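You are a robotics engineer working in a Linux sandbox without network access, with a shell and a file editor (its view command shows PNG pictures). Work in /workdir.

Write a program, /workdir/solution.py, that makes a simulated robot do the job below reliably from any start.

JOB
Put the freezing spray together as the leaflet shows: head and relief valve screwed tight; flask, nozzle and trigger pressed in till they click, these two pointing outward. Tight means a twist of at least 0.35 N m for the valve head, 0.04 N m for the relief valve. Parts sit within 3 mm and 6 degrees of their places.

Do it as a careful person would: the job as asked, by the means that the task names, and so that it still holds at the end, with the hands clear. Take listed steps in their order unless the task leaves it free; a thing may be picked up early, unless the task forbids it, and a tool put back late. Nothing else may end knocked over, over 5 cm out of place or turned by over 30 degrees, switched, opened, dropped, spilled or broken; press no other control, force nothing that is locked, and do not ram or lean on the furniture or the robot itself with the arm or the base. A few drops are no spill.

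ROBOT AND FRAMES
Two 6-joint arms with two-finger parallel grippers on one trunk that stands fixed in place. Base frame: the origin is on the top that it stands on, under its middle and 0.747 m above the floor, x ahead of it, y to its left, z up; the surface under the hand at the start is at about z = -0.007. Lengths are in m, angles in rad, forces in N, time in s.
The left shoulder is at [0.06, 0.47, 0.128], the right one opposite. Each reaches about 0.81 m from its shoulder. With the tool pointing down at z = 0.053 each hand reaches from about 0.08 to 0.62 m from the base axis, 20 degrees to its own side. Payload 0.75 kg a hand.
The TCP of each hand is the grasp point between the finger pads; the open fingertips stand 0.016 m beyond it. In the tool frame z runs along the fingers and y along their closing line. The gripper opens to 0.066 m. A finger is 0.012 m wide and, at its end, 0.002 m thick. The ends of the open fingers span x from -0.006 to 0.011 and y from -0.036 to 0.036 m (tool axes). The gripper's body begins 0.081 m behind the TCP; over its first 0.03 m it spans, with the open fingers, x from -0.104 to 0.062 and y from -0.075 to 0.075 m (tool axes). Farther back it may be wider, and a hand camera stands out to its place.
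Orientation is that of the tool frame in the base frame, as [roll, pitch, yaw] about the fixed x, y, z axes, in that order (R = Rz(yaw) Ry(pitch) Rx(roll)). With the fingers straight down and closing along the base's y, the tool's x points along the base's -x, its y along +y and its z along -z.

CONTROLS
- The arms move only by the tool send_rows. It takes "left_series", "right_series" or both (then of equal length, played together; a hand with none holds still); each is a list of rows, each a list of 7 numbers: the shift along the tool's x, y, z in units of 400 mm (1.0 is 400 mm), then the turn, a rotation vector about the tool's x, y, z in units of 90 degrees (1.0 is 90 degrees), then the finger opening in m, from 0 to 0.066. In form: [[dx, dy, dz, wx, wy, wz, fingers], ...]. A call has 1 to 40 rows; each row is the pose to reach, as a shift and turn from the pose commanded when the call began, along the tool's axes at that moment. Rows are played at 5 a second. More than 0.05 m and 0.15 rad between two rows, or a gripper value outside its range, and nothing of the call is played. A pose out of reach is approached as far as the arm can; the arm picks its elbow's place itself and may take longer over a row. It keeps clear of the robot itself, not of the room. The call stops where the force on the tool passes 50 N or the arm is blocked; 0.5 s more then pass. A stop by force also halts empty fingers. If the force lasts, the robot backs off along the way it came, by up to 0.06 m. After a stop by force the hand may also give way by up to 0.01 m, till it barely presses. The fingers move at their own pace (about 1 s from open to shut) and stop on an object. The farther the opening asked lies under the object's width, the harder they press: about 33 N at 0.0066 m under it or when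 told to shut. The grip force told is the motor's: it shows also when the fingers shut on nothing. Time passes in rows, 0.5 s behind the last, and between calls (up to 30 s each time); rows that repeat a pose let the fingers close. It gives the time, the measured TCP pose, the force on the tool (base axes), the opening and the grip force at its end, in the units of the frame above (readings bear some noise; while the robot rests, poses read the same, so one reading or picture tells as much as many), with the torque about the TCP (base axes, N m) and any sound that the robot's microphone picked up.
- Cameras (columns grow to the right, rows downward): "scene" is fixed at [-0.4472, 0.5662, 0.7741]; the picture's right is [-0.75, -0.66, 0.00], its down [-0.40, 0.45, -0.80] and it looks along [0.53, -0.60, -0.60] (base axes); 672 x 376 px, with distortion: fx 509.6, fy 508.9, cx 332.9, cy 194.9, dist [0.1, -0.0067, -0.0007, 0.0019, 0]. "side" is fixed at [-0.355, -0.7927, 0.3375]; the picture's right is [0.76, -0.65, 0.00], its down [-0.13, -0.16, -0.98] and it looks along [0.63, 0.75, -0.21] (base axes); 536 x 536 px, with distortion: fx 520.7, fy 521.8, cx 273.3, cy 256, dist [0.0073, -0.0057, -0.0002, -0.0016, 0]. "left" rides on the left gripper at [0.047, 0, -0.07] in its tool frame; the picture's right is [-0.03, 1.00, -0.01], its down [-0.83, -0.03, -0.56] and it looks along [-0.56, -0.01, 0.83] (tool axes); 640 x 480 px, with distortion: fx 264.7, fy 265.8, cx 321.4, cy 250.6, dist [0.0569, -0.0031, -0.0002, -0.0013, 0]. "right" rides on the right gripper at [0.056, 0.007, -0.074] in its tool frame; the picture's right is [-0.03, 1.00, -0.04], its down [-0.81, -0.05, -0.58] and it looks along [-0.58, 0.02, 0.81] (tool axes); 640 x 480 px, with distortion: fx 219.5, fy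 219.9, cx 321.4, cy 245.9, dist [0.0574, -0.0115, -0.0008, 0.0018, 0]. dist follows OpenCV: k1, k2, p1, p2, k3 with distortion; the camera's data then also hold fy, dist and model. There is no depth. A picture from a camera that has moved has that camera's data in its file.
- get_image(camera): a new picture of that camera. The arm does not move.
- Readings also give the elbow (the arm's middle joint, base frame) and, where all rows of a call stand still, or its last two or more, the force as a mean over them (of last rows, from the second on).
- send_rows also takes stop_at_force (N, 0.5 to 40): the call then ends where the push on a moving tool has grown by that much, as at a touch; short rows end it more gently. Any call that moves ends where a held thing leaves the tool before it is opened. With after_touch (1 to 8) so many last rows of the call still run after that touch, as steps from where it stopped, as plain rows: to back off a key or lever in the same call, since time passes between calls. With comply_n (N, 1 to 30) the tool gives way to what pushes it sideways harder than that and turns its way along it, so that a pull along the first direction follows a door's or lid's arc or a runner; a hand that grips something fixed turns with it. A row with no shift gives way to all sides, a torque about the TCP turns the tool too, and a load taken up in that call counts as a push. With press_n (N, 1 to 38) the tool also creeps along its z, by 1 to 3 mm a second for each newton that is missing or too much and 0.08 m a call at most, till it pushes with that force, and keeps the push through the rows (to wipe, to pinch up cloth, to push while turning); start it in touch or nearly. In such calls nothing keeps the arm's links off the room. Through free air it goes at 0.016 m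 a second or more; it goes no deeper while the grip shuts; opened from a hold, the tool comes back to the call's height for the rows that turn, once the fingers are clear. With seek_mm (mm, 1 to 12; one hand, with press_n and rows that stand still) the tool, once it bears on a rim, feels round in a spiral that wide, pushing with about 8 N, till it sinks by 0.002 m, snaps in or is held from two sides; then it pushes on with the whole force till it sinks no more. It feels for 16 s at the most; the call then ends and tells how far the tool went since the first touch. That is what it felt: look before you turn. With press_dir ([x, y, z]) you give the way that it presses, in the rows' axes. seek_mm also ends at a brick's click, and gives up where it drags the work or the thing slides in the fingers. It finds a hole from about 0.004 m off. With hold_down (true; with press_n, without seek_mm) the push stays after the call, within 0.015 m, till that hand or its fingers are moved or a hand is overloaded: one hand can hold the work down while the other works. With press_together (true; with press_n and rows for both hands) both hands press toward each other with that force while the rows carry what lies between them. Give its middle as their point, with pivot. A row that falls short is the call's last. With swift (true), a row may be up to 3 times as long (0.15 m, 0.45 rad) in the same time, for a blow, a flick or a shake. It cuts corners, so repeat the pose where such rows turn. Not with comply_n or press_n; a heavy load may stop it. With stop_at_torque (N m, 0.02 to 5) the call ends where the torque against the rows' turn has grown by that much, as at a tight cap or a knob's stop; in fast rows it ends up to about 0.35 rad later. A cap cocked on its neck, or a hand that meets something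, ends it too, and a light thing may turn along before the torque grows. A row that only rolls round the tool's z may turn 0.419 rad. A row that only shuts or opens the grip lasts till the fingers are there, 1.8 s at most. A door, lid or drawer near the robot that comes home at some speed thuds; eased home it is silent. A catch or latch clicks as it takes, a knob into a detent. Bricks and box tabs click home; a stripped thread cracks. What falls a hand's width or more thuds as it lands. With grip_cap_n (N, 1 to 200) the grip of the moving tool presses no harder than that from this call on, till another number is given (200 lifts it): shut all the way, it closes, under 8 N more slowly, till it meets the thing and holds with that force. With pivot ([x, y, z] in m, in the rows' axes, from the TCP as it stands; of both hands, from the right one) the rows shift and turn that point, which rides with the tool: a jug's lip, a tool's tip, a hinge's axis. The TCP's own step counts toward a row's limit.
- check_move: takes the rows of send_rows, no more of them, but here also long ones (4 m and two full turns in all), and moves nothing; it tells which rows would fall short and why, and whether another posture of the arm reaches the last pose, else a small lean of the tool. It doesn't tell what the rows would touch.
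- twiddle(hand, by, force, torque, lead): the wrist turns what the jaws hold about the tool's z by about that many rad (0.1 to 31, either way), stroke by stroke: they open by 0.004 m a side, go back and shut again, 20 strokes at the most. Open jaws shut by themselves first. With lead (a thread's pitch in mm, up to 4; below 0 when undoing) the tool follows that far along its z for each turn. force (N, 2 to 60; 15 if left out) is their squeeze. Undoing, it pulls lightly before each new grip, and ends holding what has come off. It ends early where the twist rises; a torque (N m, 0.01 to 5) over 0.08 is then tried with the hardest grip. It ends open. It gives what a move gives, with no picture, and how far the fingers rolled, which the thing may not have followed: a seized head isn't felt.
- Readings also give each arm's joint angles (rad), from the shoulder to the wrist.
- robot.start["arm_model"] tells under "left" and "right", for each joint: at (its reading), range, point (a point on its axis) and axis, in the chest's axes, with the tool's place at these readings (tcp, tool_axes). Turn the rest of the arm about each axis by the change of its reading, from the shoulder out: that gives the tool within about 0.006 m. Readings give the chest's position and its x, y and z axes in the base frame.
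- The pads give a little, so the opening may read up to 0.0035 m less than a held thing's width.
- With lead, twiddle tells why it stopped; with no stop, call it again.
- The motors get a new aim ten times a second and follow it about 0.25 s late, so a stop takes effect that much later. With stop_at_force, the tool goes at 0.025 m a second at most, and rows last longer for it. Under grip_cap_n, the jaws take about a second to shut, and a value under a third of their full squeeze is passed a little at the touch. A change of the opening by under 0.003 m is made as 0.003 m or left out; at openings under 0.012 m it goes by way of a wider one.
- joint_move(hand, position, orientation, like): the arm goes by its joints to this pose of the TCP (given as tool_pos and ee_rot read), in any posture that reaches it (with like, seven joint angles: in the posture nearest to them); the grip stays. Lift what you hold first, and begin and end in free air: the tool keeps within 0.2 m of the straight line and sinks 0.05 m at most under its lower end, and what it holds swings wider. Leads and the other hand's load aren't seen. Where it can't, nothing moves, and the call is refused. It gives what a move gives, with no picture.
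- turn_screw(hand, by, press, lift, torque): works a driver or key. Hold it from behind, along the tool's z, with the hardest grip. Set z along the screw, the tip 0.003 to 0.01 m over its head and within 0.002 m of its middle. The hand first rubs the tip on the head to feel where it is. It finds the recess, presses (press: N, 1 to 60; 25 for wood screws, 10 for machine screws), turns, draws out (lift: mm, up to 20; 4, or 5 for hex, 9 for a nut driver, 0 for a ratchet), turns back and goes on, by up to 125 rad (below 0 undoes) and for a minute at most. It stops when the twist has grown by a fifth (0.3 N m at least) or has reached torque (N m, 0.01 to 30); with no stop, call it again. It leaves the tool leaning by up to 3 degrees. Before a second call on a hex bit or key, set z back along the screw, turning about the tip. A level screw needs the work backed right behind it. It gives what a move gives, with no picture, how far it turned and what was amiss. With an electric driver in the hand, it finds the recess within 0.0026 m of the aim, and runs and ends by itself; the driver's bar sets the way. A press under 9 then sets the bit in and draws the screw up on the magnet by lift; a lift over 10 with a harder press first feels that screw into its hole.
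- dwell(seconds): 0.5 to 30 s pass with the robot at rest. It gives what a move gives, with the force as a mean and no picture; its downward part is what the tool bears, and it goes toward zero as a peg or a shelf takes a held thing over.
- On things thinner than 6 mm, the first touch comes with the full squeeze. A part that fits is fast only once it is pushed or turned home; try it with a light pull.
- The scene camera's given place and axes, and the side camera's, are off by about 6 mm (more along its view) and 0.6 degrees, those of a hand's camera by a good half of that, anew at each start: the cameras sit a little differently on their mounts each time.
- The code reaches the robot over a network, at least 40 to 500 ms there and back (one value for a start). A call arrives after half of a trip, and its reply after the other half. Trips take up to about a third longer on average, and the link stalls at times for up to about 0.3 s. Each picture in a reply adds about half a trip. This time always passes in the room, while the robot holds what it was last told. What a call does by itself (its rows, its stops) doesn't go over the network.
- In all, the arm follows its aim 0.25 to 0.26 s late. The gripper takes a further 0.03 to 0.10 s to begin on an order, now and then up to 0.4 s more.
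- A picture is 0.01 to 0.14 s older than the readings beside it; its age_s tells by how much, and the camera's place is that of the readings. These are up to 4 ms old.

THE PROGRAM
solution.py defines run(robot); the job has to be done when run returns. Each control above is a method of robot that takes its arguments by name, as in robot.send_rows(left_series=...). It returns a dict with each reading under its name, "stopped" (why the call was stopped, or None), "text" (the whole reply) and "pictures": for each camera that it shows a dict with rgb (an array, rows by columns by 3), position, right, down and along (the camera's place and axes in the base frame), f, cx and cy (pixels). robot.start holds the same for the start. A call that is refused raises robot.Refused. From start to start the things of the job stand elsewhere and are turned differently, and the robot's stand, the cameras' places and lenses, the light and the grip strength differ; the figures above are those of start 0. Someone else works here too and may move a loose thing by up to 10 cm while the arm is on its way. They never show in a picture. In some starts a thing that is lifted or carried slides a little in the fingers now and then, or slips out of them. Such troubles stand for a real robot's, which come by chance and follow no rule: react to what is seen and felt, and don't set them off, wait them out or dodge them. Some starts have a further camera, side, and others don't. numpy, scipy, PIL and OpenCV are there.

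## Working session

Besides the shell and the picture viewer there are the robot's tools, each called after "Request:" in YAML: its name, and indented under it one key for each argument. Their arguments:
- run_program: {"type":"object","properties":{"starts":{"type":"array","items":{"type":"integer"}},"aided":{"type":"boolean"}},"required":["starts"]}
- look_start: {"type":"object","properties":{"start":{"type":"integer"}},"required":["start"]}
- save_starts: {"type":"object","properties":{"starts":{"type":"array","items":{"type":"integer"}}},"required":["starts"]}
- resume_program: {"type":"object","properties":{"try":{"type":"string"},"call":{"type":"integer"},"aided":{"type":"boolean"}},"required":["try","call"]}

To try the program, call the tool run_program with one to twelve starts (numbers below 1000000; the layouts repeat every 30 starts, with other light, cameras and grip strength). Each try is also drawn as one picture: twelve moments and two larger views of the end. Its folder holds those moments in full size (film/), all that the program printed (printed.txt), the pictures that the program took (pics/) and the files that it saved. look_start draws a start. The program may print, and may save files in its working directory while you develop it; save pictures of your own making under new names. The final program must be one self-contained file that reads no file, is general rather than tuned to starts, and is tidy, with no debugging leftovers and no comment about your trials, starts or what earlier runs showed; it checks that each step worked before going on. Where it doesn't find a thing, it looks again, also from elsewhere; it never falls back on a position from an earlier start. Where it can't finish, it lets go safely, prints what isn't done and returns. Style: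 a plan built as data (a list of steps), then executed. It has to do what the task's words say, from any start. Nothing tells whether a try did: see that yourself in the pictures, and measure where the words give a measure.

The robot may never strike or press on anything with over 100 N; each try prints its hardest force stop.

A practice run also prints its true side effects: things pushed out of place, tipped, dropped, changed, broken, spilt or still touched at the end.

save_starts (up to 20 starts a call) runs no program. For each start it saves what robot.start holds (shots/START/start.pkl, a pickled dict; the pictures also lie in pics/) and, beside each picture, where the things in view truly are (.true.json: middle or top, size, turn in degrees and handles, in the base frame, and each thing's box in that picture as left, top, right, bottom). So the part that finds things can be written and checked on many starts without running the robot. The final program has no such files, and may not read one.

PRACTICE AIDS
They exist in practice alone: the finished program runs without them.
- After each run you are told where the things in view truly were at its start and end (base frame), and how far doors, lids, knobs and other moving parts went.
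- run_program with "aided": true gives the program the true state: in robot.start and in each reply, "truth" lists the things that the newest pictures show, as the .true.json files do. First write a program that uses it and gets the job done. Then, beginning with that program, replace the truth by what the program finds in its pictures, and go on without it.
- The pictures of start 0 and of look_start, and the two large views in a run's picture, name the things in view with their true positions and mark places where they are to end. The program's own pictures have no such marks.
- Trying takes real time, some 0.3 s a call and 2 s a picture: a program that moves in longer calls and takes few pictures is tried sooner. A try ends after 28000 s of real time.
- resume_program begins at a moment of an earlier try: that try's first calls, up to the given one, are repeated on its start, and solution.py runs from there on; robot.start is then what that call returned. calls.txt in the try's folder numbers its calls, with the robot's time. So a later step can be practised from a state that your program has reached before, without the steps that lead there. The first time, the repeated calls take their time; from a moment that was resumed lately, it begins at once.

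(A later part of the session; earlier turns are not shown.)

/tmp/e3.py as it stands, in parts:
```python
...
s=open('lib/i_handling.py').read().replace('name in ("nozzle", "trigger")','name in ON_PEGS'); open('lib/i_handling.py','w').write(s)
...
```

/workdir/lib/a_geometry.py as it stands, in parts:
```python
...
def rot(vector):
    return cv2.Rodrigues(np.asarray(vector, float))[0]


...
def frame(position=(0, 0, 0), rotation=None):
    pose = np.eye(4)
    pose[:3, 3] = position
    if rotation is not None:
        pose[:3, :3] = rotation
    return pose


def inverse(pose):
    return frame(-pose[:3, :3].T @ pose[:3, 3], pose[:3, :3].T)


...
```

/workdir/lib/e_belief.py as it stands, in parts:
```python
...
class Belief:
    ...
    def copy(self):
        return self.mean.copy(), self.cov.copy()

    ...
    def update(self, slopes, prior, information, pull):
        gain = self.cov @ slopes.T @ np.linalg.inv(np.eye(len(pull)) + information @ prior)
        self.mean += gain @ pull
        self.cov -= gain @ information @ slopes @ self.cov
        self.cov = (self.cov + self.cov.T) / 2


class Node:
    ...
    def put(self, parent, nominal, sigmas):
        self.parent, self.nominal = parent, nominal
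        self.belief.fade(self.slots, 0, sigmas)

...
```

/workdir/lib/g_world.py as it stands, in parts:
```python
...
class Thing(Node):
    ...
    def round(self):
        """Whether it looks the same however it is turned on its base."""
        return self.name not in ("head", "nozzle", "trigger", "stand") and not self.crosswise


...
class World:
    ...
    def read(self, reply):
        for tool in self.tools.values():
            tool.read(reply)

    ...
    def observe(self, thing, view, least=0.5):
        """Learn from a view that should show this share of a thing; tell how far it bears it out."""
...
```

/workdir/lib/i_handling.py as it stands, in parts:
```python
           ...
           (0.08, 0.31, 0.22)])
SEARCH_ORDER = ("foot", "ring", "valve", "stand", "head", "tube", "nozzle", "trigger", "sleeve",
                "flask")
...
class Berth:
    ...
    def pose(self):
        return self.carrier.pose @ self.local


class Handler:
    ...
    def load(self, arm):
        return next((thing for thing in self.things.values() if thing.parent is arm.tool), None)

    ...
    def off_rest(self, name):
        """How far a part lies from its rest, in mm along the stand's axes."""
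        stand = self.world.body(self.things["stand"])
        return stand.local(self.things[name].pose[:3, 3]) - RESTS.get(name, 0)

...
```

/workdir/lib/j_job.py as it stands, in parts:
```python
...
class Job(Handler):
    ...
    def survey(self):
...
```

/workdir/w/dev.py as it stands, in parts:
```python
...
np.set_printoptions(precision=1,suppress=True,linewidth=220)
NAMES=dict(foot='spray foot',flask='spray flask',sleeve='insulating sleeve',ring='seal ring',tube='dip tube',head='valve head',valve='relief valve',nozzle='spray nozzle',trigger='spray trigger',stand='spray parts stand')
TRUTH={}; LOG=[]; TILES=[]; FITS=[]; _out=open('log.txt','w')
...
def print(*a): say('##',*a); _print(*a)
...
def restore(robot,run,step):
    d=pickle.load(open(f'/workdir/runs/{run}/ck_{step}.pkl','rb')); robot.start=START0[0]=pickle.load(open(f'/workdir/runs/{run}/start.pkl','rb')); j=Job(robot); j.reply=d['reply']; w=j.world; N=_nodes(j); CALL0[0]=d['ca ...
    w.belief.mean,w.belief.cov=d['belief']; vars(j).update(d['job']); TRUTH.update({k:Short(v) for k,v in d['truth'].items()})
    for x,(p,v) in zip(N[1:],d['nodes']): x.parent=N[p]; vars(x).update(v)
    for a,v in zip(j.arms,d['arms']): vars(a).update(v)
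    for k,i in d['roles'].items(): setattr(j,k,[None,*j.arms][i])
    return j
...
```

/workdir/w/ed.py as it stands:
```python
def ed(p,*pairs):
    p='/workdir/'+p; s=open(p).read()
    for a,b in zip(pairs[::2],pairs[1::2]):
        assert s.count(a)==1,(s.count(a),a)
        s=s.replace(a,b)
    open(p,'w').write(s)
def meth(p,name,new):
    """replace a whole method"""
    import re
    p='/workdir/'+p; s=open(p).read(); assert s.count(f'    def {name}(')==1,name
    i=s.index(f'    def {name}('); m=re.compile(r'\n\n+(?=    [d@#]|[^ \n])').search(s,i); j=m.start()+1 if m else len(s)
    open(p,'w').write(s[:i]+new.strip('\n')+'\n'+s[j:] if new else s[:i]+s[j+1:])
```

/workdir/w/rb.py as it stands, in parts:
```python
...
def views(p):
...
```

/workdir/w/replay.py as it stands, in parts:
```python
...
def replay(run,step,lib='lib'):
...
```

View /workdir/w/a.png

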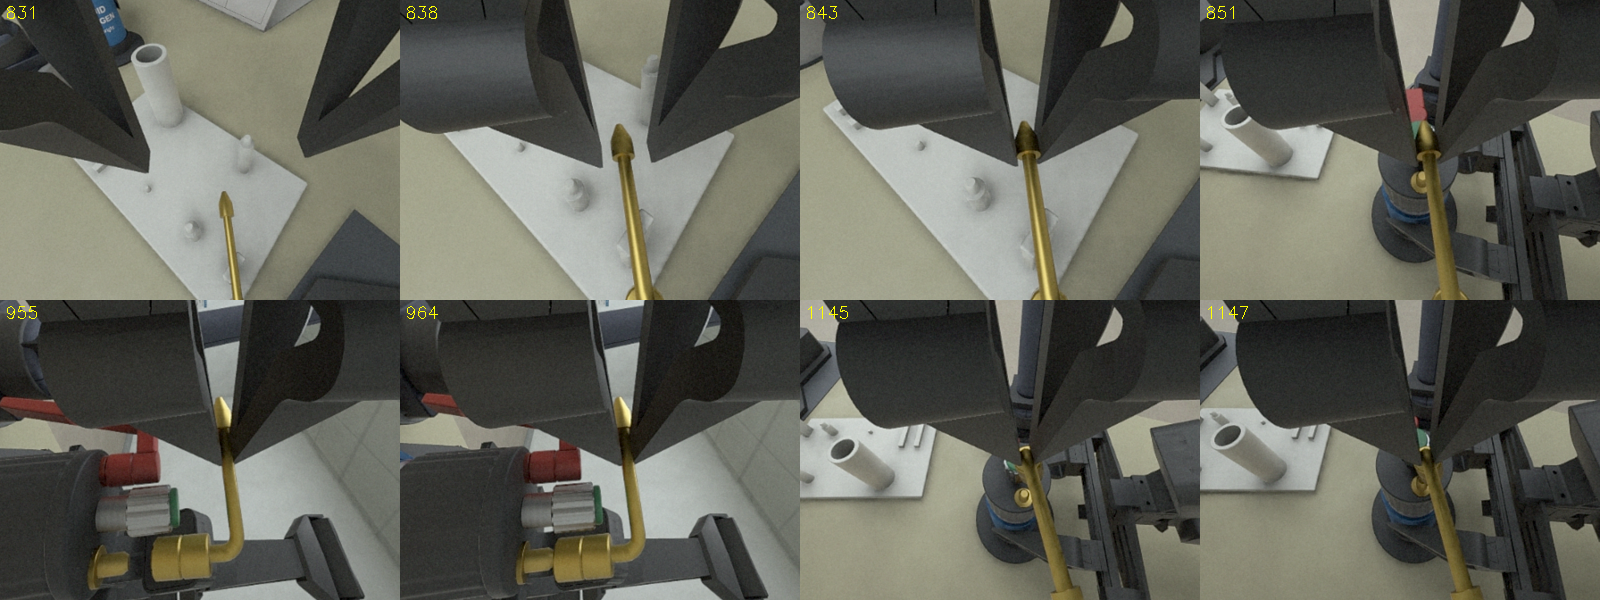

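```bash
cd /workdir && sed -n 1,46p lib/g_world.py; awk '/def observe/{c=1} c' lib/g_world.py
```

```text
# ---------------------------------------------------------------- the scene

TRUNK = Body(TRUNK_SHAPE, np.eye(4))


class Thing(Node):
    """A part of the spray, or the stand. It has no parent while its place is unknown."""

    def __init__(self, belief, name):
        super().__init__(belief)
        self.name, self.held_shape = name, SHAPES[name]

    @property
    def shape(self):
        return self.held_shape if isinstance(self.parent, Tool) else SHAPES[self.name]

    @property
    def crosswise(self):
        """Whether it has fallen over, or lies across the fingers."""
        return self.name in SIDE_HOLDS and abs(self.local[2, 2]) < 0.75

    @property
    def round(self):
        """Whether it looks the same however it is turned on its base."""
        return self.name not in ("head", "nozzle", "trigger", "stand") and not self.crosswise


class Camera(Node):
    """A hand's camera. The dark grey fingers show how it sits, and what colour cast it has."""

    def __init__(self, belief, tool, data):
        picture, hand = Picture(data), tool.body(np.eye(4))
        super().__init__(belief, tool, inverse(tool.stated) @ picture.stated, spread(2.6, 0.2))
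        slopes = -carried(self.local_slopes(), -self.local[:3, 3])
        prior = slopes @ belief.cov @ slopes.T + np.diag(spread(0.15, 0.1) ** 2)
        fit = Fit(picture, self.local, hand, (), prior)
        if fit.support > 0.6:
            belief.update(slopes, prior, fit.information, fit.pull)
        points = np.vstack([(solid.points + solid.points.mean(0)) / 2
                            for solid in hand.shape.solids if solid.colour == "black"])
        rgb = remap(picture.rgb, picture.project(apply(inverse(self.local), hand.world(points))))
        grey = rgb[rgb.sum(1) <= np.percentile(rgb.sum(1), 70)].mean(0) + 1
        self.cast = np.clip(grey / grey.mean(), 0.8, 1.2)

    def observe(self, thing, view, least=0.5):
        """Learn from a view that should show this share of a thing; tell how far it bears it out."""
        fit = self.fit(thing, view)
        if not fit or fit.seen < least or fit.length < 30:
            return 0.0
        if fit.support > 0.5:
            self.belief.update(fit.slopes, fit.prior, fit.information, fit.pull)
        return fit.support - 0.5

    def choose_shape(self, thing, view, shapes):
        """Give a held thing the one of some shapes that a view bears out best."""
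        supports = []
        for shape in shapes:
            thing.held_shape = shape
            supports.append(self.fit(thing, view).support)
        thing.held_shape = shapes[np.argmax(supports)]

    def lead(self, thing, view, places, span):
        """The pose within span of any of the places that a view bears out best, and how well."""
        self.read(view.reply)
        camera, screens = view.camera.pose, self.screens(thing)
        twists, found = (2 * SCATTER[:256] - 1) * span, []
        for place in places:
            body = self.body(thing, place)
            patch = self.patch(view, camera, body, span[0])[::2, ::2]
            if not all(likeness(colour, patch).sum() > 1
                       for colour in set(thing.shape.colours) - {"rough"}):
                continue
            outline = Outline(view.picture, camera, body, screens)
            if len(outline.index) > max(0.5 * outline.whole, 10):
                scores = edge_scores(view.picture, camera, outline, place[:3, 3], twists, 2)
                found.append((scores.max(), nudged(place, twists[scores.argmax()])))
        prior = np.diag(np.clip(span, spread([3, 3, 6], [2, 2, 0.1]), spread([3, 3, 6], 8)) ** 2)
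        fits = [Fit(view.picture, camera, self.body(thing, pose), screens, prior)
                for _, pose in sorted(found, key=lambda item: -item[0])[:6]]
        return max([(fit.support * ramp(fit.seen, 0, 0.7), fit.body.pose) for fit in fits],
                   key=lambda item: item[0], default=(0.0, None))

    def search(self, thing, views, parent, places, span, sigmas):
        """Put the thing near the one of the places that all views together bear out best."""
        leads = [self.lead(thing, view, places, span) for view in views]
        before = self.belief.copy()
        best = 0.22, thing.parent, thing.nominal, before
        for i in np.argsort([-score for score, _ in leads])[:4]:
            if leads[i][0] < 0.5 or best[0] > 0.9:
                break
            place = inverse(parent.pose) @ leads[i][1]
            thing.put(parent, place, sigmas)
            order = sorted(range(len(views)), key=lambda j: abs(j - i))
            merit = sum(self.observe(thing, views[j]) for j in order)
            if merit > best[0]:
                best = merit, parent, place, self.belief.copy()
            self.belief.restore(before)
        _, thing.parent, thing.nominal, belief = best
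        self.belief.restore(belief)
        return belief is not before

    def locate(self, thing, views):
        """Search the views for a thing that stands on the table or on the stand."""
        name, stand, level = thing.name, self.things["stand"], self.table.pose[2, 3]
        turn = [0, 0, 0 if thing.round else 16]
        span, sigmas = spread([27, 27, 0], turn), spread([15, 15, 0.3], turn)
        if thing is stand:
            span = spread([22, 22, 0], [0, 0, 8])
            places = [pose @ frame(-np.multiply(RESTS[guide], [1, 1, 0]) * self.mm)
                      for guide in ("ring", "valve") if self.things[guide].parent is self.table
                      for pose in all_turns(frame([*self.things[guide].pose[:2, 3], level]), 24)]
            if stand.parent:
                places += [shifted(stand.pose, [x, y, 0])
                           for x, y in product(np.linspace(-0.08, 0.08, 5), repeat=2)]
        elif name in ("tube", "nozzle", "trigger"):
            rest = stand.pose @ frame(np.multiply(RESTS[name], self.mm))
            places = all_turns(rest, 1 if thing.round else 12) if stand.parent else []
            sigmas = spread([8, 8, 1], [3, 3, turn[2]])
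            if self.search(thing, views, self.table, places, span, sigmas):
                return True
            places = [shifted(place, [x, y, 0]) for place in places
                      for x, y in product((-0.045, 0, 0.045), repeat=2)]
        else:
            tiles = self.tiles(0)
            if name in RESTS:
                tiles, sigmas[2] = self.tiles(0.01), 0.006
            elif stand.parent:
                tiles = [tile for tile in tiles if not self.floor_under(tile)]
            places = [pose for tile in tiles for pose in all_turns(tile, 1 if thing.round else 12)]
        return self.search(thing, views, self.table, places, span, sigmas)

    def locate_fallen(self, thing, views):
        """Search the views for a thing that lies on its side."""
        sides = [frame(0 * Z, rot(way * np.pi / 2 * X)) for way in (1, -1)[:2 - thing.round]]
        sides += [frame(-0.008 * Z, rot(30 * DEG * Y))] * (thing.name == "nozzle")  # on hub and tip
        places = [pose @ side for tile in self.tiles(0.011) for pose in all_turns(tile, 18)
                  for side in sides]
        return self.search(thing, views, self.table, places, spread([27, 27, 0], [4, 4, 11]),
                           spread([12, 12, 6], [8, 8, 12]))

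    def tiles(self, height):
        return [frame([x, y, self.table.pose[2, 3] + height])
                for x, y in product(np.arange(-0.08, 0.45, 0.05), np.arange(-0.5, 0.51, 0.05))]

    def floor_under(self, pose, rim=np.zeros((1, 3))):
        """How high the stand's plate or bars lie under a rim of points at a pose, in mm."""
        stand = self.body(self.things["stand"])
        points = stand.local(apply(pose, rim * self.mm)) * [1, 1, 0]
        return max([top for top in (8, 15.9)
                    if stand.shape.blocks(points + (top - 1) * Z, points + (top + 1) * Z).any()],
                   default=0)

    def relief(self, tool, *but):
        """What stands in a hand's way."""
        robot = [TRUNK]
        for other in self.tools.values():
            robot += [Body(SHOULDER_SHAPE, frame(other.shoulder))] + [other.body()] * (other is not tool)
        return Relief(robot + self.bodies(*but), self.table.pose[2, 3])


class Relief:
    """How high things stand over each spot of the table."""

    CELL, CELLS = 0.002, 700

    def __init__(self, bodies, floor):
        heights = np.full((self.CELLS, self.CELLS), floor, np.float32)
        solids = [body.world(solid.points) for body in bodies for solid in body.shape.solids]
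        for points in sorted(solids, key=lambda points: points[:, 2].max()):
            cv2.fillConvexPoly(heights, cv2.convexHull(self.cells(points)), points[:, 2].max())
        self.widened = {0: heights}

    def cells(self, points):
        return np.clip(points[:, :2] / self.CELL + self.CELLS / 2, 0, self.CELLS - 1).astype(np.int32)

    def lack(self, points, margin):
        """How far each point would have to rise to top everything within a margin of it."""
        if margin not in self.widened:
            size = 2 * round(margin / self.CELL) + 1
            disc = cv2.getStructuringElement(cv2.MORPH_ELLIPSE, (size, size))
            self.widened[margin] = cv2.dilate(self.widened[0], disc)
        column, row = self.cells(points).T
        return self.widened[margin][row, column] - points[:, 2]
```

```bash
cd /workdir && export OMP_NUM_THREADS=1 OPENBLAS_NUM_THREADS=1; cat > /tmp/e6.py <<'EOF'
import sys; sys.path.insert(0,'/workdir/w')
from ed import *
ed('lib/g_world.py','''            place = inverse(parent.pose) @ leads[i][1]
            thing.put(parent, place, sigmas)
            order = sorted(range(len(views)), key=lambda j: abs(j - i))
            merit = sum(self.observe(thing, views[j]) for j in order)
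            if merit > best[0]:
                best = merit, parent, place, self.belief.copy()
            self.belief.restore(before)
''','''            order = sorted(range(len(views)), key=lambda j: abs(j - i))
            for place in self.lookalikes(thing, inverse(parent.pose) @ leads[i][1]):
                thing.put(parent, place, sigmas)
                merit = sum(self.observe(thing, views[j]) for j in order)
                if merit > best[0]:
                    best = merit, parent, place, self.belief.copy()
                self.belief.restore(before)
''','''    def search(self''','''    def lookalikes(self, thing, pose):
        """A pose, and for the nozzle also the reversed one, in which its barrel looks the same."""
        return [pose] + [pose @ frame(61 * self.mm * X, rot(np.pi * Z))] * (thing.name == "nozzle")

    def search(self''')
EOF
python /tmp/e6.py; cat > w/nz.py <<'EOF'
import sys; sys.path.insert(0,'/workdir/w')
from replay import *; import numpy as np
for run in sys.argv[1:]:
    G,j,r,L=replay(run,0); W=G['World']; ob=W.observe; M=[]
    def o(s,t,v,*a):
        m=ob(s,t,v,*a)
        if t.name=='nozzle':
            M.append(m)
            if len(M)==8: print('  ',round(G['bearing'](t.pose[:3,0])*57.3),np.round(np.array(M)*100).astype(int),round(sum(M),2)); M.clear()
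        return m
    W.observe=o; G['SEARCH_ORDER']=G['SEARCH_ORDER'][:7]; j.survey(); t=j.things['nozzle']
    print(run,round(G['bearing'](t.pose[:3,0])*57.3),j.off_rest('nozzle'),G['TRUTH']['spray nozzle'])
EOF
(python w/nz.py 093_start251 085_start191 > /tmp/o1 &  python w/nz.py 081_start161 078_start131 > /tmp/o2; wait); cat /tmp/o1 /tmp/o2
```

```text
   -124 [20  4  0  0  0  0  0  0] 0.24
   56 [43 41  0  0  0  0  0  0] 0.84
   -113 [ 7  0 -1  0  0  0  0  0] 0.06
   56 [42  0 45  0  0  0  0  0] 0.87
093_start251 56 [ 56.1 -15.7  -0.1] <nozzle [0.064, -0.321, 0.045] y55.0 t1 z[0.027, 0.063]>
   -122 [15  0  0  0  0  0  0  0] 0.15
   56 [45 45  0  0  0  0  0  0] 0.9
085_start191 56 [ 56.2 -16.7  -0.3] <nozzle [0.064, -0.321, 0.045] y55.0 t1 z[0.027, 0.063]>
   56 [25  0  0  0  0  0  0  0] 0.25
   -125 [ 3  0 -5  0  0  0  0  0] -0.02
081_start161 56 [ 54.3 -16.5   0. ] <nozzle [0.064, -0.321, 0.045] y55.0 t1 z[0.027, 0.063]>
   56 [44  0  0  0  0  0  0  0] 0.44
   -115 [14  0  2  0  0  0  0  0] 0.16
078_start131 56 [ 57.  -15.2  -0. ] <nozzle [0.064, -0.321, 0.045] y55.0 t1 z[0.027, 0.063]>
```

```bash
cd /workdir && cat > w/rt2.py <<'EOF'
# ring offset (complex, in the flask's frame) through each re-tightening
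import glob,re,sys,pickle,numpy as np
def off(T):
    t,f,h=T['seal ring'],T['spray flask'],T['valve head']
    o=np.array(h['centre'][:2])*.6+.4*np.array(f['centre'][:2])
    c=(np.array(t['corners'])[:,:2]-o)*1000; s=np.linalg.lstsq(np.c_[2*c,np.ones(4)],(c**2).sum(1),rcond=None)[0]
    return complex(*((s[:2]+2*(t['centre'][:2]-o)*1000)/3))*np.exp(-1j*np.radians(f['yaw']))
def rounds(p):
    t=open(p+'/log.txt').read(); L=pickle.load(open(p+'/log.pkl','rb')); T={}; S=[]
    for x in L: T.update({k['name']:k for k in x.get('truth',[])}); S.append(dict(T))
    R=[]; n=0
    for l in t.split('\n'):
        m=re.match(r'  (\d+) t',l)
        if m: n=int(m[1])
        m=re.match(r'turn head (\S+): (\S+)',l)
        if m:
            if m[1]=='0': R.append([])
            if R: R[-1].append((int(m[1]),int(m[2]),off(S[n]),S[n]['valve head']['yaw']-S[n]['spray flask']['yaw'],S[n]))
    return R
F=lambda z:f'{abs(z)*10:.0f}@{np.degrees(np.angle(z))/10:.0f}'
if __name__=='__main__':
  for p in sorted(sum([glob.glob(f'runs/{a}*') for a in sys.argv[1:]],[])):
    for r in rounds(p):
        if len(r)>3 and r[1][0]<0: print(p[-3:],*[f"{(x[3]-r[-1][3]+180)%360-180:.0f}:{F(x[2])}" for x in r[:3]],'->',F(np.mean([x[2] for x in r[3:]])),'n',len(r)-3,'T',r[1][1],r[2][1])
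    print(r[-1][4]['seal ring'],r[-1][4]['spray flask']['centre'])
EOF
python w/rt2.py 093_start247 093_start241 093_start248
```

```text
241 0:19@1 54:26@-6 9:27@-11 -> 28@-10 n 6 T -12 34
241 0:26@-10 37:30@-14 9:24@-17 -> 23@-17 n 6 T -11 28
241 0:15@-18 75:28@-15 9:52@15 -> 51@15 n 6 T -4 23
241 -11:51@15 45:31@14 1:57@14 -> 55@13 n 1 T -11 54
241 9:54@13 84:31@13 18:33@9 -> 33@8 n 12 T -7 27
241 1:37@8 38:23@7 11:42@8 -> 39@7 n 6 T -6 32
241 0:37@7 38:22@12 10:39@10 -> 41@8 n 6 T -14 28
241 2:40@7 56:12@14 11:10@-15 -> 21@-17 n 7 T -15 25
241 1:27@-17 76:31@-12 11:33@-12 -> 31@-12 n 7 T -7 31
{'name': 'seal ring', 'centre': [0.124, 0.01, 0.107], 'corners': [[0.145, 0.017, 0.109], [0.115, 0.029, 0.106], [0.102, 0.006, 0.106], [0.13, -0.011, 0.106]], 'top_z': 0.109} [0.121, 0.01, 0.065]
247 0:39@17 54:28@-18 9:16@18 -> 16@18 n 6 T -11 30
247 0:12@14 37:26@-15 9:21@-13 -> 24@-16 n 6 T -8 32
247 1:29@18 74:49@-13 9:40@-16 -> 36@-16 n 6 T -13 29
247 0:32@-15 54:35@1 9:11@4 -> 17@5 n 6 T -11 33
247 0:19@4 37:20@12 9:18@13 -> 22@14 n 6 T -10 31
247 0:21@14 75:24@8 14:32@7 -> 29@6 n 9 T -10 28
247 0:21@6 36:21@8 8:22@5 -> 21@5 n 6 T -10 27
247 0:21@5 54:11@-2 10:18@-1 -> 22@0 n 7 T -13 31
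247 1:26@-1 75:3@-6 10:42@-2 -> 44@-3 n 6 T -11 26
247 -4:42@-4 32:33@-2 6:39@-3 -> 35@-2 n 3 T -10 49
247 -2:46@-3 52:46@-1 8:44@-2 -> 44@-2 n 6 T -11 45
247 2:37@-3 77:45@-2 12:44@-2 -> 43@-2 n 11 T -8 37
247 -3:46@-3 34:43@-2 7:42@-3 -> 41@-3 n 4 T -9 44
247 -2:43@-3 53:42@-3 10:41@-3 -> 41@-2 n 8 T -10 28
247 3:43@-1 65:41@-3 2:42@-1 -> 42@-2 n 1 T -10 59
247 -3:43@-1 33:41@-2 7:43@-1 -> 44@-2 n 5 T -12 46
247 0:43@-2 54:44@-1 9:44@-2 -> 43@-2 n 10 T -10 39
247 2:44@-3 66:43@-2 3:43@-2 -> 43@-2 n 2 T -9 60
247 -1:45@-2 36:43@-2 10:43@-2 -> 44@-2 n 8 T -10 41
247 5:44@-2 48:43@-2 3:30@-3 -> 30@-3 n 2 T -10 31
247 2:23@-4 76:37@-2 11:26@-3 -> 28@0 n 7 T -11 26
{'name': 'seal ring', 'centre': [0.251, 0.001, 0.101], 'corners': [[0.234, 0.014, 0.1], [0.238, -0.016, 0.1], [0.268, -0.011, 0.099], [0.266, 0.015, 0.099]], 'top_z': 0.103} [0.252, -0.002, 0.06]
248 10:31@17 84:25@-10 19:35@-15 -> 36@-15 n 10 T -10 26
248 -10:35@-15 44:29@-12 0:21@-15 -> 22@-15 n 1 T -14 51
248 0:21@-15 39:21@-15 15:20@15 -> 21@15 n 10 T -13 26
248 0:22@17 39:30@-14 15:31@17 -> 29@18 n 10 T -9 21
248 6:24@-18 53:40@-16 9:23@-18 -> 27@-18 n 5 T -6 37
248 -5:37@-17 68:30@-14 7:28@-17 -> 27@-18 n 7 T -14 31
248 0:24@-17 37:12@12 9:23@11 -> 25@12 n 13 T -11 31
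248 3:31@13 54:25@14 8:23@10 -> 23@10 n 6 T -4 25
248 3:23@10 78:22@7 12:30@5 -> 32@4 n 8 T -8 21
248 0:33@3 37:26@6 10:21@4 -> 22@2 n 6 T -7 23
248 3:27@3 57:10@-2 13:13@4 -> 23@5 n 7 T -12 27
248 2:27@4 77:17@-1 15:24@3 -> 25@3 n 10 T -10 11
248 -1:26@2 34:18@-1 6:20@0 -> 17@1 n 5 T -10 32
{'name': 'seal ring', 'centre': [0.123, -0.008, 0.102], 'corners': [[0.143, -0.005, 0.1], [0.118, 0.014, 0.103], [0.105, -0.014, 0.1], [0.126, -0.03, 0.1]], 'top_z': 0.103} [0.125, -0.007, 0.061]
```

```bash
cd /workdir && cat > /tmp/sl.py <<'EOF'
import sys; sys.path.insert(0,'/workdir/w')
from rt2 import *
D=[];E=[]
for p in sorted(sum([glob.glob(f'runs/{a}*') for a in('078','081','085','092','093')],[])):
    if p[-12:] in('092_start238',): continue
    for i,r in enumerate(rounds(p)):
        if p[-12:]=='092_start234' and i>1 or p[-12:]=='093_start247' and i>9 or p[-12:]=='092_start239' and i: break
        s=[k for k,x in enumerate(r) if x[0]==2]
        if len(s)<2: continue
        A=lambda k:(r[k][3]-r[-1][3]+180)%360-180
        D.append((A(s[0]-1),r[s[0]-1][2],r[-1][2],p[-3:],i))
        if r[1][0]<0: E.append((A(1),A(2),r[0][2],r[1][2],r[2][2],np.mean([x[2] for x in r[3:]])))
for lo,hi in((-2,3),(3,8),(8,12),(12,17),(17,60)):
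    S=[d for d in D if lo<=d[0]<hi]; c=np.array([d[2]-d[1]*np.exp(-.5j*np.radians(d[0])) for d in S])
    print(lo,hi,len(S),'rms change %.2f'%np.sqrt(np.mean(abs(c)**2)),'growth %.2f'%np.mean([abs(d[2])-abs(d[1]) for d in S]))
print(*[f'{d[3]}/{d[4]} {d[0]:.0f}:{F(d[1])}>{F(d[2])} |' for d in D if d[0]>=17])
for lo,hi in((25,45),(45,62),(62,90)):
    S=np.array([e for e in E if lo<=e[0]<hi]); print('ease',lo,hi,len(S),'fwd rms %.2f'%np.sqrt(np.mean(abs(S[:,4]-S[:,3]*np.exp(-.5j*np.radians((S[:,0]-S[:,1]).real)))**2)),'means',abs(S[:,2:]).mean(0).round(2),'p<2.5',(abs(S[:,5])<2.5).mean().round(2))
EOF
python /tmp/sl.py
```

```text
-2 3 41 rms change 0.73 growth 0.00
3 8 31 rms change 0.85 growth 0.23
8 12 105 rms change 0.83 growth 0.09
12 17 36 rms change 1.01 growth 0.08
17 60 7 rms change 1.20 growth 0.01
197/1 17:15@3>14@5 | 201/3 21:32@-4>33@-7 | 207/2 23:30@2>23@3 | 241/5 18:33@9>37@8 | 245/3 20:31@5>42@1 | 248/1 19:35@-15>36@-15 | 260/1 17:18@-17>11@-15 |
ease 25 45 96 fwd rms 1.36 means [2.92 2.41 2.63 2.67] p<2.5 0.44
ease 45 62 29 fwd rms 1.88 means [2.95 2.56 2.43 2.56] p<2.5 0.52
ease 62 90 26 fwd rms 2.13 means [2.86 2.51 3.1  3.09] p<2.5 0.31
```

```bash
cd /workdir && ls lib w | head -120 && wc -l lib/*.py && cat lib/j_job.py
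```

```text
lib:
a_geometry.py
b_solids.py
c_shapes.py
d_pictures.py
e_belief.py
f_fitting.py
g_world.py
h_arm.py
i_handling.py
j_job.py

w:
a.png
a17.png
a7.png
b.png
base.py
build.sh
bundle.pkl
bundle.py
bundle_g1.pkl
cen.py
dev.py
dry.py
dry2.py
ed.py
err.py
err2.py
est.py
fall.py
fell.py
ffit.py
fing.py
fz.py
hold.py
hy.py
hz.py
hz2.py
id.py
id2.py
last.py
lay.png
lay.py
ld.py
lg.sh
m0.png
m1.png
mkck.py
mont.py
mount.pkl
mount_g1.pkl
mv.py
nz.py
off.py
ov.py
plan30.py
pt.py
pv.py
rb.py
rc.py
rel.py
replay.py
restart.py
rf.py
rim.py
ring.py
ring2.py
ring3.py
ring4.py
ring5.py
ringref.pkl
ringstrips.pkl
ringviews.pkl
rm.py
rr.py
rref.py
rs.py
rt.py
rt2.py
rv.py
rv2.py
sh.sh
shapes.py
show.sh
st.py
t1.py
t2.py
t3.py
t4.py
t5.py
t6.py
t7.py
tq.py
tr.py
tru.py
x0.py
x1.py
x2.py
x3.py
x4.py
x5.py
x6.py
x7.py
yaws.py
z.png
z2.png
   105 lib/a_geometry.py
   157 lib/b_solids.py
    82 lib/c_shapes.py
   145 lib/d_pictures.py
   178 lib/e_belief.py
   112 lib/f_fitting.py
   268 lib/g_world.py
   182 lib/h_arm.py
   648 lib/i_handling.py
   463 lib/j_job.py
  2340 total


# ---------------------------------------------------------------- the job

@dataclass(frozen=True)
class Thread:
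    """How a part is screwed down."""

    pitch: float    # mm
    seated: float   # N m, the twists of two strokes together once it no longer runs freely
    tight: float    # the twist read once it is tight, with a margin for the wrist's friction
    push: float     # N, with which each hand bears down while it is tightened
    squeeze: float  # N, so that the fingers slip before the thread strips


THREADS = {"head": Thread(2, 0.4, 0.52, 12, 200), "valve": Thread(1, 0.22, 0.13, 5, 24)}
RESTING_PUSH = 6


class Job(Handler):
    """The steps that the plan is made of. Each can be tried again after a setback."""

    def __init__(self, robot):
        super().__init__(robot)
        self.holder, self.worker = self.arms
        self.strokes = dict.fromkeys(THREADS, 0)
        self.ring_seated = False

    def survey(self):
        self.anchor()
        for arm in self.arms:
            back = frame([0.22, np.clip(arm.pose[1, 3], -0.4, 0.4), 0.24], arm.pose[:3, :3])
            arm.move(back, arm.station(*PARKED))
        self.find(*SEARCH_ORDER)
        side = self.things["stand"].pose[1, 3] - self.things["flask"].pose[1, 3]
        self.holder, self.worker = sorted(self.arms, key=lambda arm: arm.sign * side)

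    def spot_costs(self, spots):
        """How ill spots suit the spray: far for an arm, or close to the trunk or to other things."""
        relief = self.world.relief(None, self.things["foot"])
        points = np.c_[spots, np.full(len(spots), self.world.table.pose[2, 3])]
        holding = frame([0.13, 0, 0.07], pointing(self.holder.inward, 86 * DEG))
        trunk = (holding - self.holder.as_read(holding))[:2, 3]
        costs = ((spots[:, 0] - 0.14) / 0.06) ** 2
        costs += 100 * ramp(norm(spots - trunk), 0.115, 0.09) ** 2
        for arm, easy in ((self.worker, 0.45), (self.holder, 0.47)):
            reach = norm(spots - arm.tool.shoulder[:2])
            costs += 11 * ramp(reach, easy, easy + 0.1) ** 2 + 60 * ramp(reach, 0.5, 0.56) ** 2
        for margin, weight in ((0.055, 100), (0.06, 2), (0.07, 1)):
            costs += weight * (relief.lack(points, margin) > 0.002)
        for low in (self.things[name] for name in ("ring", "valve", "head")):
            costs += 4 * bool(low.parent) * ramp(norm(spots - low.pose[:2, 3]), 0.125, 0.085)
        return costs

    def set_foot(self):
        """Stand the foot on a free spot that both hands reach well."""
        foot = self.things["foot"]
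        if not foot.parent:
            self.find("foot")
        self.make_way(None)
        grid = product(np.arange(0.09, 0.252, 0.005), np.arange(-0.08, 0.082, 0.005))
        spots = np.array([foot.pose[:2, 3], *grid])
        costs = self.spot_costs(spots)
        if foot.parent is self.world.table and costs[0] < costs.min() + 1.1:
            self.mounted = ["foot"]
        else:
            self.spot.nominal = frame([*spots[costs.argmin()], 0])
            self.mount("foot")

    def handiest(self, name):
        """The arm that holds a part, or else the one that takes it most easily."""
        thing = self.things[name]
        usual = None if name == "foot" else self.worker if name in RESTS else self.holder

        def ease(arm):
            strain = arm.strain(thing.pose @ self.grasp(arm, name))
            return 25 * arm.sign * thing.pose[1, 3] + 5 * (arm is usual) - min(strain, 1000)

        return max([arm for arm in self.arms if thing.parent is arm.tool] or self.arms, key=ease)

    def take(self, name):
        arm = self.handiest(name)
        if arm is self.steadying:
            self.release()
        self.make_way(arm)
        thing = self.things[name]
        in_foot = name == "flask" and thing.parent is self.carrier(name) and not self.misplaced(name, 2)
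        if thing.parent is not arm.tool and not in_foot:
            self.pick(arm, name)
        return arm

    def fetch(self, name):
        """Have a part upright in a hand, wherever it has got to."""
        lost = [other for other in (name, "foot") if not self.things[other].parent]
        if lost:
            self.find(*lost)
        if self.things[name].crosswise:
            self.stand_up(self.take(name), name)
        elif name in ON_PEGS and isinstance(self.things[name].parent, Tool):
            self.put_on_rest(self.take(name), name)  # held as it is, it has failed to go on
        if "head" in self.mounted and not self.steadying:
            self.steady()
        return self.take(name)

    def mount(self, name):
        part, arm = PARTS[name], self.fetch(name)
        if self.load(arm):
            self.place(arm, name)
            self.let_go(arm, name)
        if part.clicks and not self.clicked:
            self.push_home(arm, name)
        if not (part.clicks and self.clicked):
            if self.inspect(arm, name):
                self.things[name].parent = None
                raise Setback(f"the {name} does not show in its place")
            if part.clicks or name != "foot" and self.misplaced(name, part.thread):
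                raise Setback(f"the {name} has not gone home")
        else:
            self.fasten(name)
            self.inspect(arm, name)
        self.mounted.append(name)

    def secure(self, name):
        """Put a part that only balances onto its rest, or taking the ring may shake it off."""
        thing, (low, high) = self.things[name], BALANCING[name]
        balancing = thing.parent and low < norm(self.off_rest(name)[:2]) < high
        if isinstance(thing.parent, Tool) or balancing and not thing.crosswise:
            self.put_on_rest(self.take(name), name)

    def lay_ring(self):
        """Drop the ring over the neck, and see to it that it falls to the shoulder."""
        arm, ring = self.worker, self.things["ring"]
        if not ring.parent:
            self.find("ring")
        if ring.parent is not self.things["flask"]:
            self.place(self.fetch("ring"), "ring")
        for _ in range(4):
            side = self.ring_hook(arm)
            if side is None:
                self.mounted.append("ring")
                return
            self.unhook_ring(arm, side)
        raise Setback("the ring hangs on the neck")

    def fasten(self, name):
        thing = self.things[name]
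        seat = turned(frame(self.seat(name)[:3, 3]), bearing(thing.local[:3, 0]))
        thing.tie(seat, spread([0.3, 0.3, 0.5], [0.4, 0.4, np.inf]))

    def level_hand(self, back):
        """The holding hand level with the sleeve, this far back from it."""
        centre = self.world.body(self.things["flask"]).world(73 * Z)
        yaw = bearing(centre - self.holder.tool.shoulder)
        return frame(centre, pointing(yaw, 86 * DEG)) @ frame(-back * Z)

    def steady(self):
        """Take the sleeve from the side and press it down, which keeps the flask from turning."""
        arm = self.holder
        if not self.steadying:
            self.make_way(None)
            arm.grip(WIDE_OPEN)
            arm.anchor(arm.joints_for(shifted(self.level_hand(0.11), 0.13 * Z)))
            self.steadying = arm
            arm.move(self.level_hand(0.07))
            self.look(arm, *self.mounted)
            arm.settle(self.level_hand(0.055), leeway=FAIR)
            self.look(arm, *self.mounted)
        arm.move(self.level_hand(0), step=0.01)
        arm.settle(self.level_hand(0), leeway=FAIR)
        arm.grip(0)
        if abs(arm.tool.opening - PARTS["sleeve"].width * self.world.mm) > 0.005:
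            self.release()
            raise Setback("the fingers missed the sleeve")
        arm.stand = arm.tool.joints
        arm.bear(RESTING_PUSH)
        self.unsettle(1.5)

    def renew_hold(self):
        """Take the sleeve anew once the holding hand has slid down it, toward the table."""
        arm = self.holder
        if arm.stand is not None and arm.tool.jacobian[2] @ (arm.stand - arm.tool.joints) > 0.011:
            arm.stand = None
            arm.roll(0, WIDE_OPEN)
        if arm.stand is None:
            self.steady()

    def release(self):
        arm = self.steadying
        if arm:
            arm.stand = None
            arm.roll(0, WIDE_OPEN)
            for back in (0, 0.005, 0.02, 0.045, 0.08):
                arm.settle(shifted(self.level_hand(back), -0.005 * Z), leeway=ROUGH)
            arm.move(shifted(self.level_hand(0.11), 0.13 * Z))
            arm.anchor(arm.joints_for(arm.station(*PARKED)))
            self.steadying = None

    def stroke_start(self):
        """Quarter turns from this yaw keep the working hand's camera off the holding hand."""
        return (45 + 25 * self.worker.sign) * DEG

    def over_axis(self, name, yaw, clear=0.0):
        """The working hand with its own axis on that of a mounted part."""
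        return self.hand_at(self.things[name].pose, PARTS[name].tips + clear, yaw) @ frame(TIPS * X)

    def come_over(self, name, yaw):
        """Bring the open working hand down round a mounted part."""
        arm = self.worker
        arm.fingers = self.gape(name)
        self.arrive(arm, self.over_axis(name, yaw, 55))
        self.things[name].loosen(spread([0.5, 0.5, 1], [0.5, 0.5, 3]))
        self.look(arm, *self.mounted)
        arm.settle(self.over_axis(name, yaw, 35), leeway=FAIR)
        self.look(arm, *self.mounted)
        arm.move(self.over_axis(name, yaw, 2), step=0.01)

    def line_up(self, name, yaw):
        """Swing the opened fingers back round a mounted part, and centre them on it."""
        arm = self.worker
        if not arm.fingers:
            arm.roll(wrap(arm.inward + arm.swing(arm.pose) - yaw), self.gape(name), grip_cap_n=200)
        self.renew_hold()
        if self.popped:
            self.catch_flask(yaw)
        self.unsettle()
        self.things["head"].loosen(spread(0.2, [0, 0, 5]))
        self.things[name].loosen(spread([0, 0, 0.3], 0))
        if self.look(arm, *self.mounted)[name] < -0.1 and self.strokes[name] < 6:
            self.mounted.remove(name)
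            self.strokes[name] = 0
            self.lose(name)
        arm.settle(self.over_axis(name, yaw), leeway=spread([1.2, 1.2, 1.5], 1.3))

    def catch_flask(self, yaw):
        """The holding hand's push may pop the foot off the flask; press it in again by the head."""
        arm, start = self.worker, self.worker.pose
        arm.grip(WIDE_OPEN)
        arm.settle(self.over_axis("head", yaw), leeway=FAIR)
        arm.grip(0, grip_cap_n=200)
        self.clicked = self.popped = False
        self.press(arm, 0.005)
        self.popped |= not self.clicked
        arm.grip(WIDE_OPEN)
        arm.move(start, step=0.01)

    def turn(self, name, angle):
        """Grip a part, turn it clockwise, and tell the twist that it then takes."""
        arm = self.worker
        arm.roll(angle, 0, grip_cap_n=THREADS[name].squeeze)
        if abs(arm.tool.opening - PARTS[name].width * self.world.mm) > 0.0045:
            raise Setback(f"the fingers missed the {name}")
        self.things[name].nominal = turned(self.things[name].nominal, -angle)
        return arm.reading("wrist_torque")[2]

    def screw(self, name):
        """Run a part down by quarter turns, more warily toward the end, and tighten it."""
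        thing, thread, yaw = self.things[name], THREADS[name], self.stroke_start()
        if name in self.mounted:
            self.come_over(name, yaw)
        else:
            self.place(self.fetch(name), name, yaw)
            self.let_go(self.worker, name)
            self.mounted.append(name)
        twists = [0.0]
        for stroke in range(19):
            self.line_up(name, yaw)
            self.strokes[name] += 1
            parts = 1 if self.strokes[name] < 10 else 3
            for _ in range(parts):
                twists.append(self.turn(name, np.pi / 2 / parts))
                if sum(twists[-2:]) > thread.seated:
                    break
            lead = min(thread.pitch / 4 * MM, (thing.local - self.seat(name))[2, 3])
            thing.nominal = shifted(thing.nominal, -lead * Z)
            if (sum(twists[-2:]) > thread.seated or stroke > 15) and self.tighten(name, yaw):
                thing.loosen(spread([0.5, 0.5, 2], [1, 1, 0]))
                self.fasten(name)
                return
        raise Setback(f"the {name} does not come tight")

    def tighten(self, name, yaw, ease=0.0):
        """Bear down with both hands, turn a seated part in small steps, and tell if it is tight."""
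        arm, thread = self.worker, THREADS[name]
        self.line_up(name, yaw)
        self.turn(name, 0)
        arm.bear(thread.push)
        self.holder.bear(max(thread.push, RESTING_PUSH))
        if ease:
            self.turn(name, -ease)
            self.turn(name, ease - 8 * DEG)
        tight = any(self.turn(name, 2 * DEG) > thread.tight for _ in range(20))
        self.holder.bear(RESTING_PUSH)
        arm.grip(self.gape(name), grip_cap_n=200)
        self.renew_hold()
        return tight and not self.popped

    def ring_bulge(self, swing):
        """Look at a quarter of the ring, and tell what it adds to the ring's offset, in mm."""
        arm, head = self.worker, self.things["head"]
        yaw = arm.inward + arm.sign * swing * DEG
        self.travel(arm, self.hand_at(head.pose, 58, yaw) @ frame(0.025 * X))
        self.unsettle()
        view = arm.view()
        self.world.observe(head, view)
        ways = np.array([rot((yaw + angle * DEG) * Z) @ -X for angle in range(-44, 45, 2)])
        band = ways[:, None] * np.arange(22, 31, 0.25)[:, None] - 3 * Z
        tints = cv2.blur(view.colours(head.pose[:3, 3] + band * self.world.mm) @ ORANGE, (1, 3))
        widths = 0.25 * ramp(tints / self.ring_tint, 0.1, 1).sum(1)
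        # Where the ring shows at all, it is already 2.5 mm out.
        return (2.5 * ramp(widths, 0.1, 0.5) + widths) @ ways / 90

    def ring_offset(self):
        """How far the ring is off centre at the least, by what shows of it under the head."""
        for offset in accumulate(map(self.ring_bulge, (150, 60, -30, -120))):
            if norm(offset) > 1.8:
                break
        return norm(offset)

    def seat_ring(self):
        """The head's last turn may drag the ring out; then ease the head and tighten it anew."""
        for allowed, ease in zip(np.linspace(1.25, 1.8, 15), cycle(np.array([38, 55, 75]) * DEG)):
            self.ring_seated = self.ring_offset() < allowed
            if self.ring_seated:
                return
            yaw = self.stroke_start() - ease
            self.come_over("head", yaw)
            if not self.tighten("head", yaw, ease):
                self.screw("head")

    def sight_pegs(self):
        """See how the head is turned; from one side the relief valve may hide a peg."""
        arm, head = self.worker, self.things["head"]
        for yaw in self.stroke_start() - np.array([0, 60, 30]) * DEG:
            self.travel(arm, arm.within_reach(self.over_axis("head", yaw, 60)))
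            self.unsettle(1.5)
            if self.world.search(head, [arm.view()], head.parent, all_turns(head.pose),
                                 spread([3, 3, 0], [0, 0, 16]), spread([2, 2, 1], [1, 1, 10])):
                self.fasten("head")
                return
        raise Setback("the pegs do not show")

    def face(self):
        """Turn the whole spray by its head, so that the pegs stand clear of the holding hand."""
        arm, head, yaw = self.worker, self.things["head"], self.stroke_start()
        on_nozzle = self.seat("nozzle") @ self.grasp(arm, "nozzle")
        for _ in range(4):
            self.sight_pegs()
            angle = (bearing(head.pose[:3, 0]) - bearing(self.holder.pose[:3, 1]) + 0.4) % np.pi
            angle = min(angle - 0.4, angle - 0.4 + np.pi,
                        key=lambda turn: turn + arm.strain(turned(head.pose, -turn) @ on_nozzle))
            if angle < 0.4:
                return
            self.come_over("head", yaw)
            self.holder.bear(0)
            strokes = int(angle / 1.75) + 1
            for _ in range(strokes):
                self.line_up("head", yaw)
                self.turn("head", angle / strokes)
            arm.grip(WIDE_OPEN)
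            self.holder.bear(RESTING_PUSH)
        raise Setback("the spray does not turn")

    def snug(self):
        """Make sure that pressing on the pegs has not loosened the head."""
        axis = self.things["head"].pose[:3, 0]
        yaw = bearing(axis * np.sign(axis[0]))
        self.come_over("head", yaw)
        if not self.tighten("head", yaw):
            raise Setback("the head does not come tight")

    def finish(self):
        self.park(self.worker)
        self.release()
        self.unsettle(1.5)
        names = ("head", "valve", "trigger", "nozzle")
        unseen = self.inspect(self.worker, *names)
        self.park(self.worker)
        amiss = [name for name in names if name in unseen or self.misplaced(name)]
        amiss += [] if self.ring_seated else ["ring"]
        if amiss:
            raise Setback("not seen in place: " + ", ".join(amiss))

    def recover(self):
        """After a setback, bring the hands up into free air and look for what is lost."""
        for arm in self.arms:
            if arm is self.steadying and not arm.fingers:
                arm.bear(RESTING_PUSH)
            if arm is self.steadying or self.parked(arm):
                continue
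            load = self.load(arm)
            if load and not self.holds(arm, load.name):
                load.parent = None
            if not self.load(arm):
                arm.grip(max(arm.fingers, arm.tool.opening + 0.012 * (not arm.fingers)), grip_cap_n=200)
            self.travel(arm, shifted(arm.pose, max(0.17 - arm.pose[2, 3], 0.01) * Z))
            if self.lost():
                arm.grip(arm.fingers if self.load(arm) else WIDE_OPEN)
                self.locate(self.lost(), [arm.view()])

    def give_up(self):
        """Put back what is held, and take the hands away."""
        for arm in self.arms:
            load = self.load(arm)
            if load:
                goal = self.source @ inverse(load.local)
                self.travel(arm, shifted(goal, (0.11 if load.name == "tube" else 0.03) * Z))
                self.sink(arm, goal)
                arm.grip(self.gape(load.name))
                load.put(self.world.table, inverse(self.world.table.pose) @ load.pose, ROUGH)
        self.make_way(None)
        self.release()


PLAN = [
    ("find the parts", Job.survey),
    ("stand the foot where both hands reach it", Job.set_foot),
    ("press the flask into the foot", Job.mount, "flask"),
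    ("slide the sleeve over the flask", Job.mount, "sleeve"),
    ("make sure of the dip tube on the stand", Job.secure, "tube"),
    ("make sure of the nozzle on the stand", Job.secure, "nozzle"),
    ("make sure of the trigger on the stand", Job.secure, "trigger"),
    ("lay the seal ring round the neck", Job.lay_ring),
    ("hang the dip tube into the flask", Job.mount, "tube"),
    ("set the valve head on the neck", Job.mount, "head"),
    ("hold the spray steady", Job.steady),
    ("screw the valve head tight", Job.screw, "head"),
    ("see that the head has not squeezed the seal ring out", Job.seat_ring),
    ("screw the relief valve on tight", Job.screw, "valve"),
    ("turn the pegs clear of the holding hand", Job.face),
    ("press the trigger on, pointing outward", Job.mount, "trigger"),
    ("press the nozzle on, pointing outward", Job.mount, "nozzle"),
    ("check that the valve head is still tight", Job.snug),
    ("clear the hands and check the spray", Job.finish),
]
TRIES = 6


def attempt(job, action, *arguments):
    """Carry out an action; tell what went wrong, if anything did."""
    try:
        action(job, *arguments)
    except Setback as setback:
        return str(setback)
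    return None


def execute(job, plan):
    for number, (title, *step) in enumerate(plan):
        for _ in range(TRIES):
            trouble = attempt(job, *step)
            if not trouble:
                break
            print(f"Setback ({title}): {trouble}")
            attempt(job, Job.recover)
        else:
            attempt(job, Job.give_up)
            print("Not done: " + "; ".join(title for title, *_ in plan[number:]))
            return
    print("The spray is put together.")


def run(robot):
    execute(Job(robot), PLAN)
```

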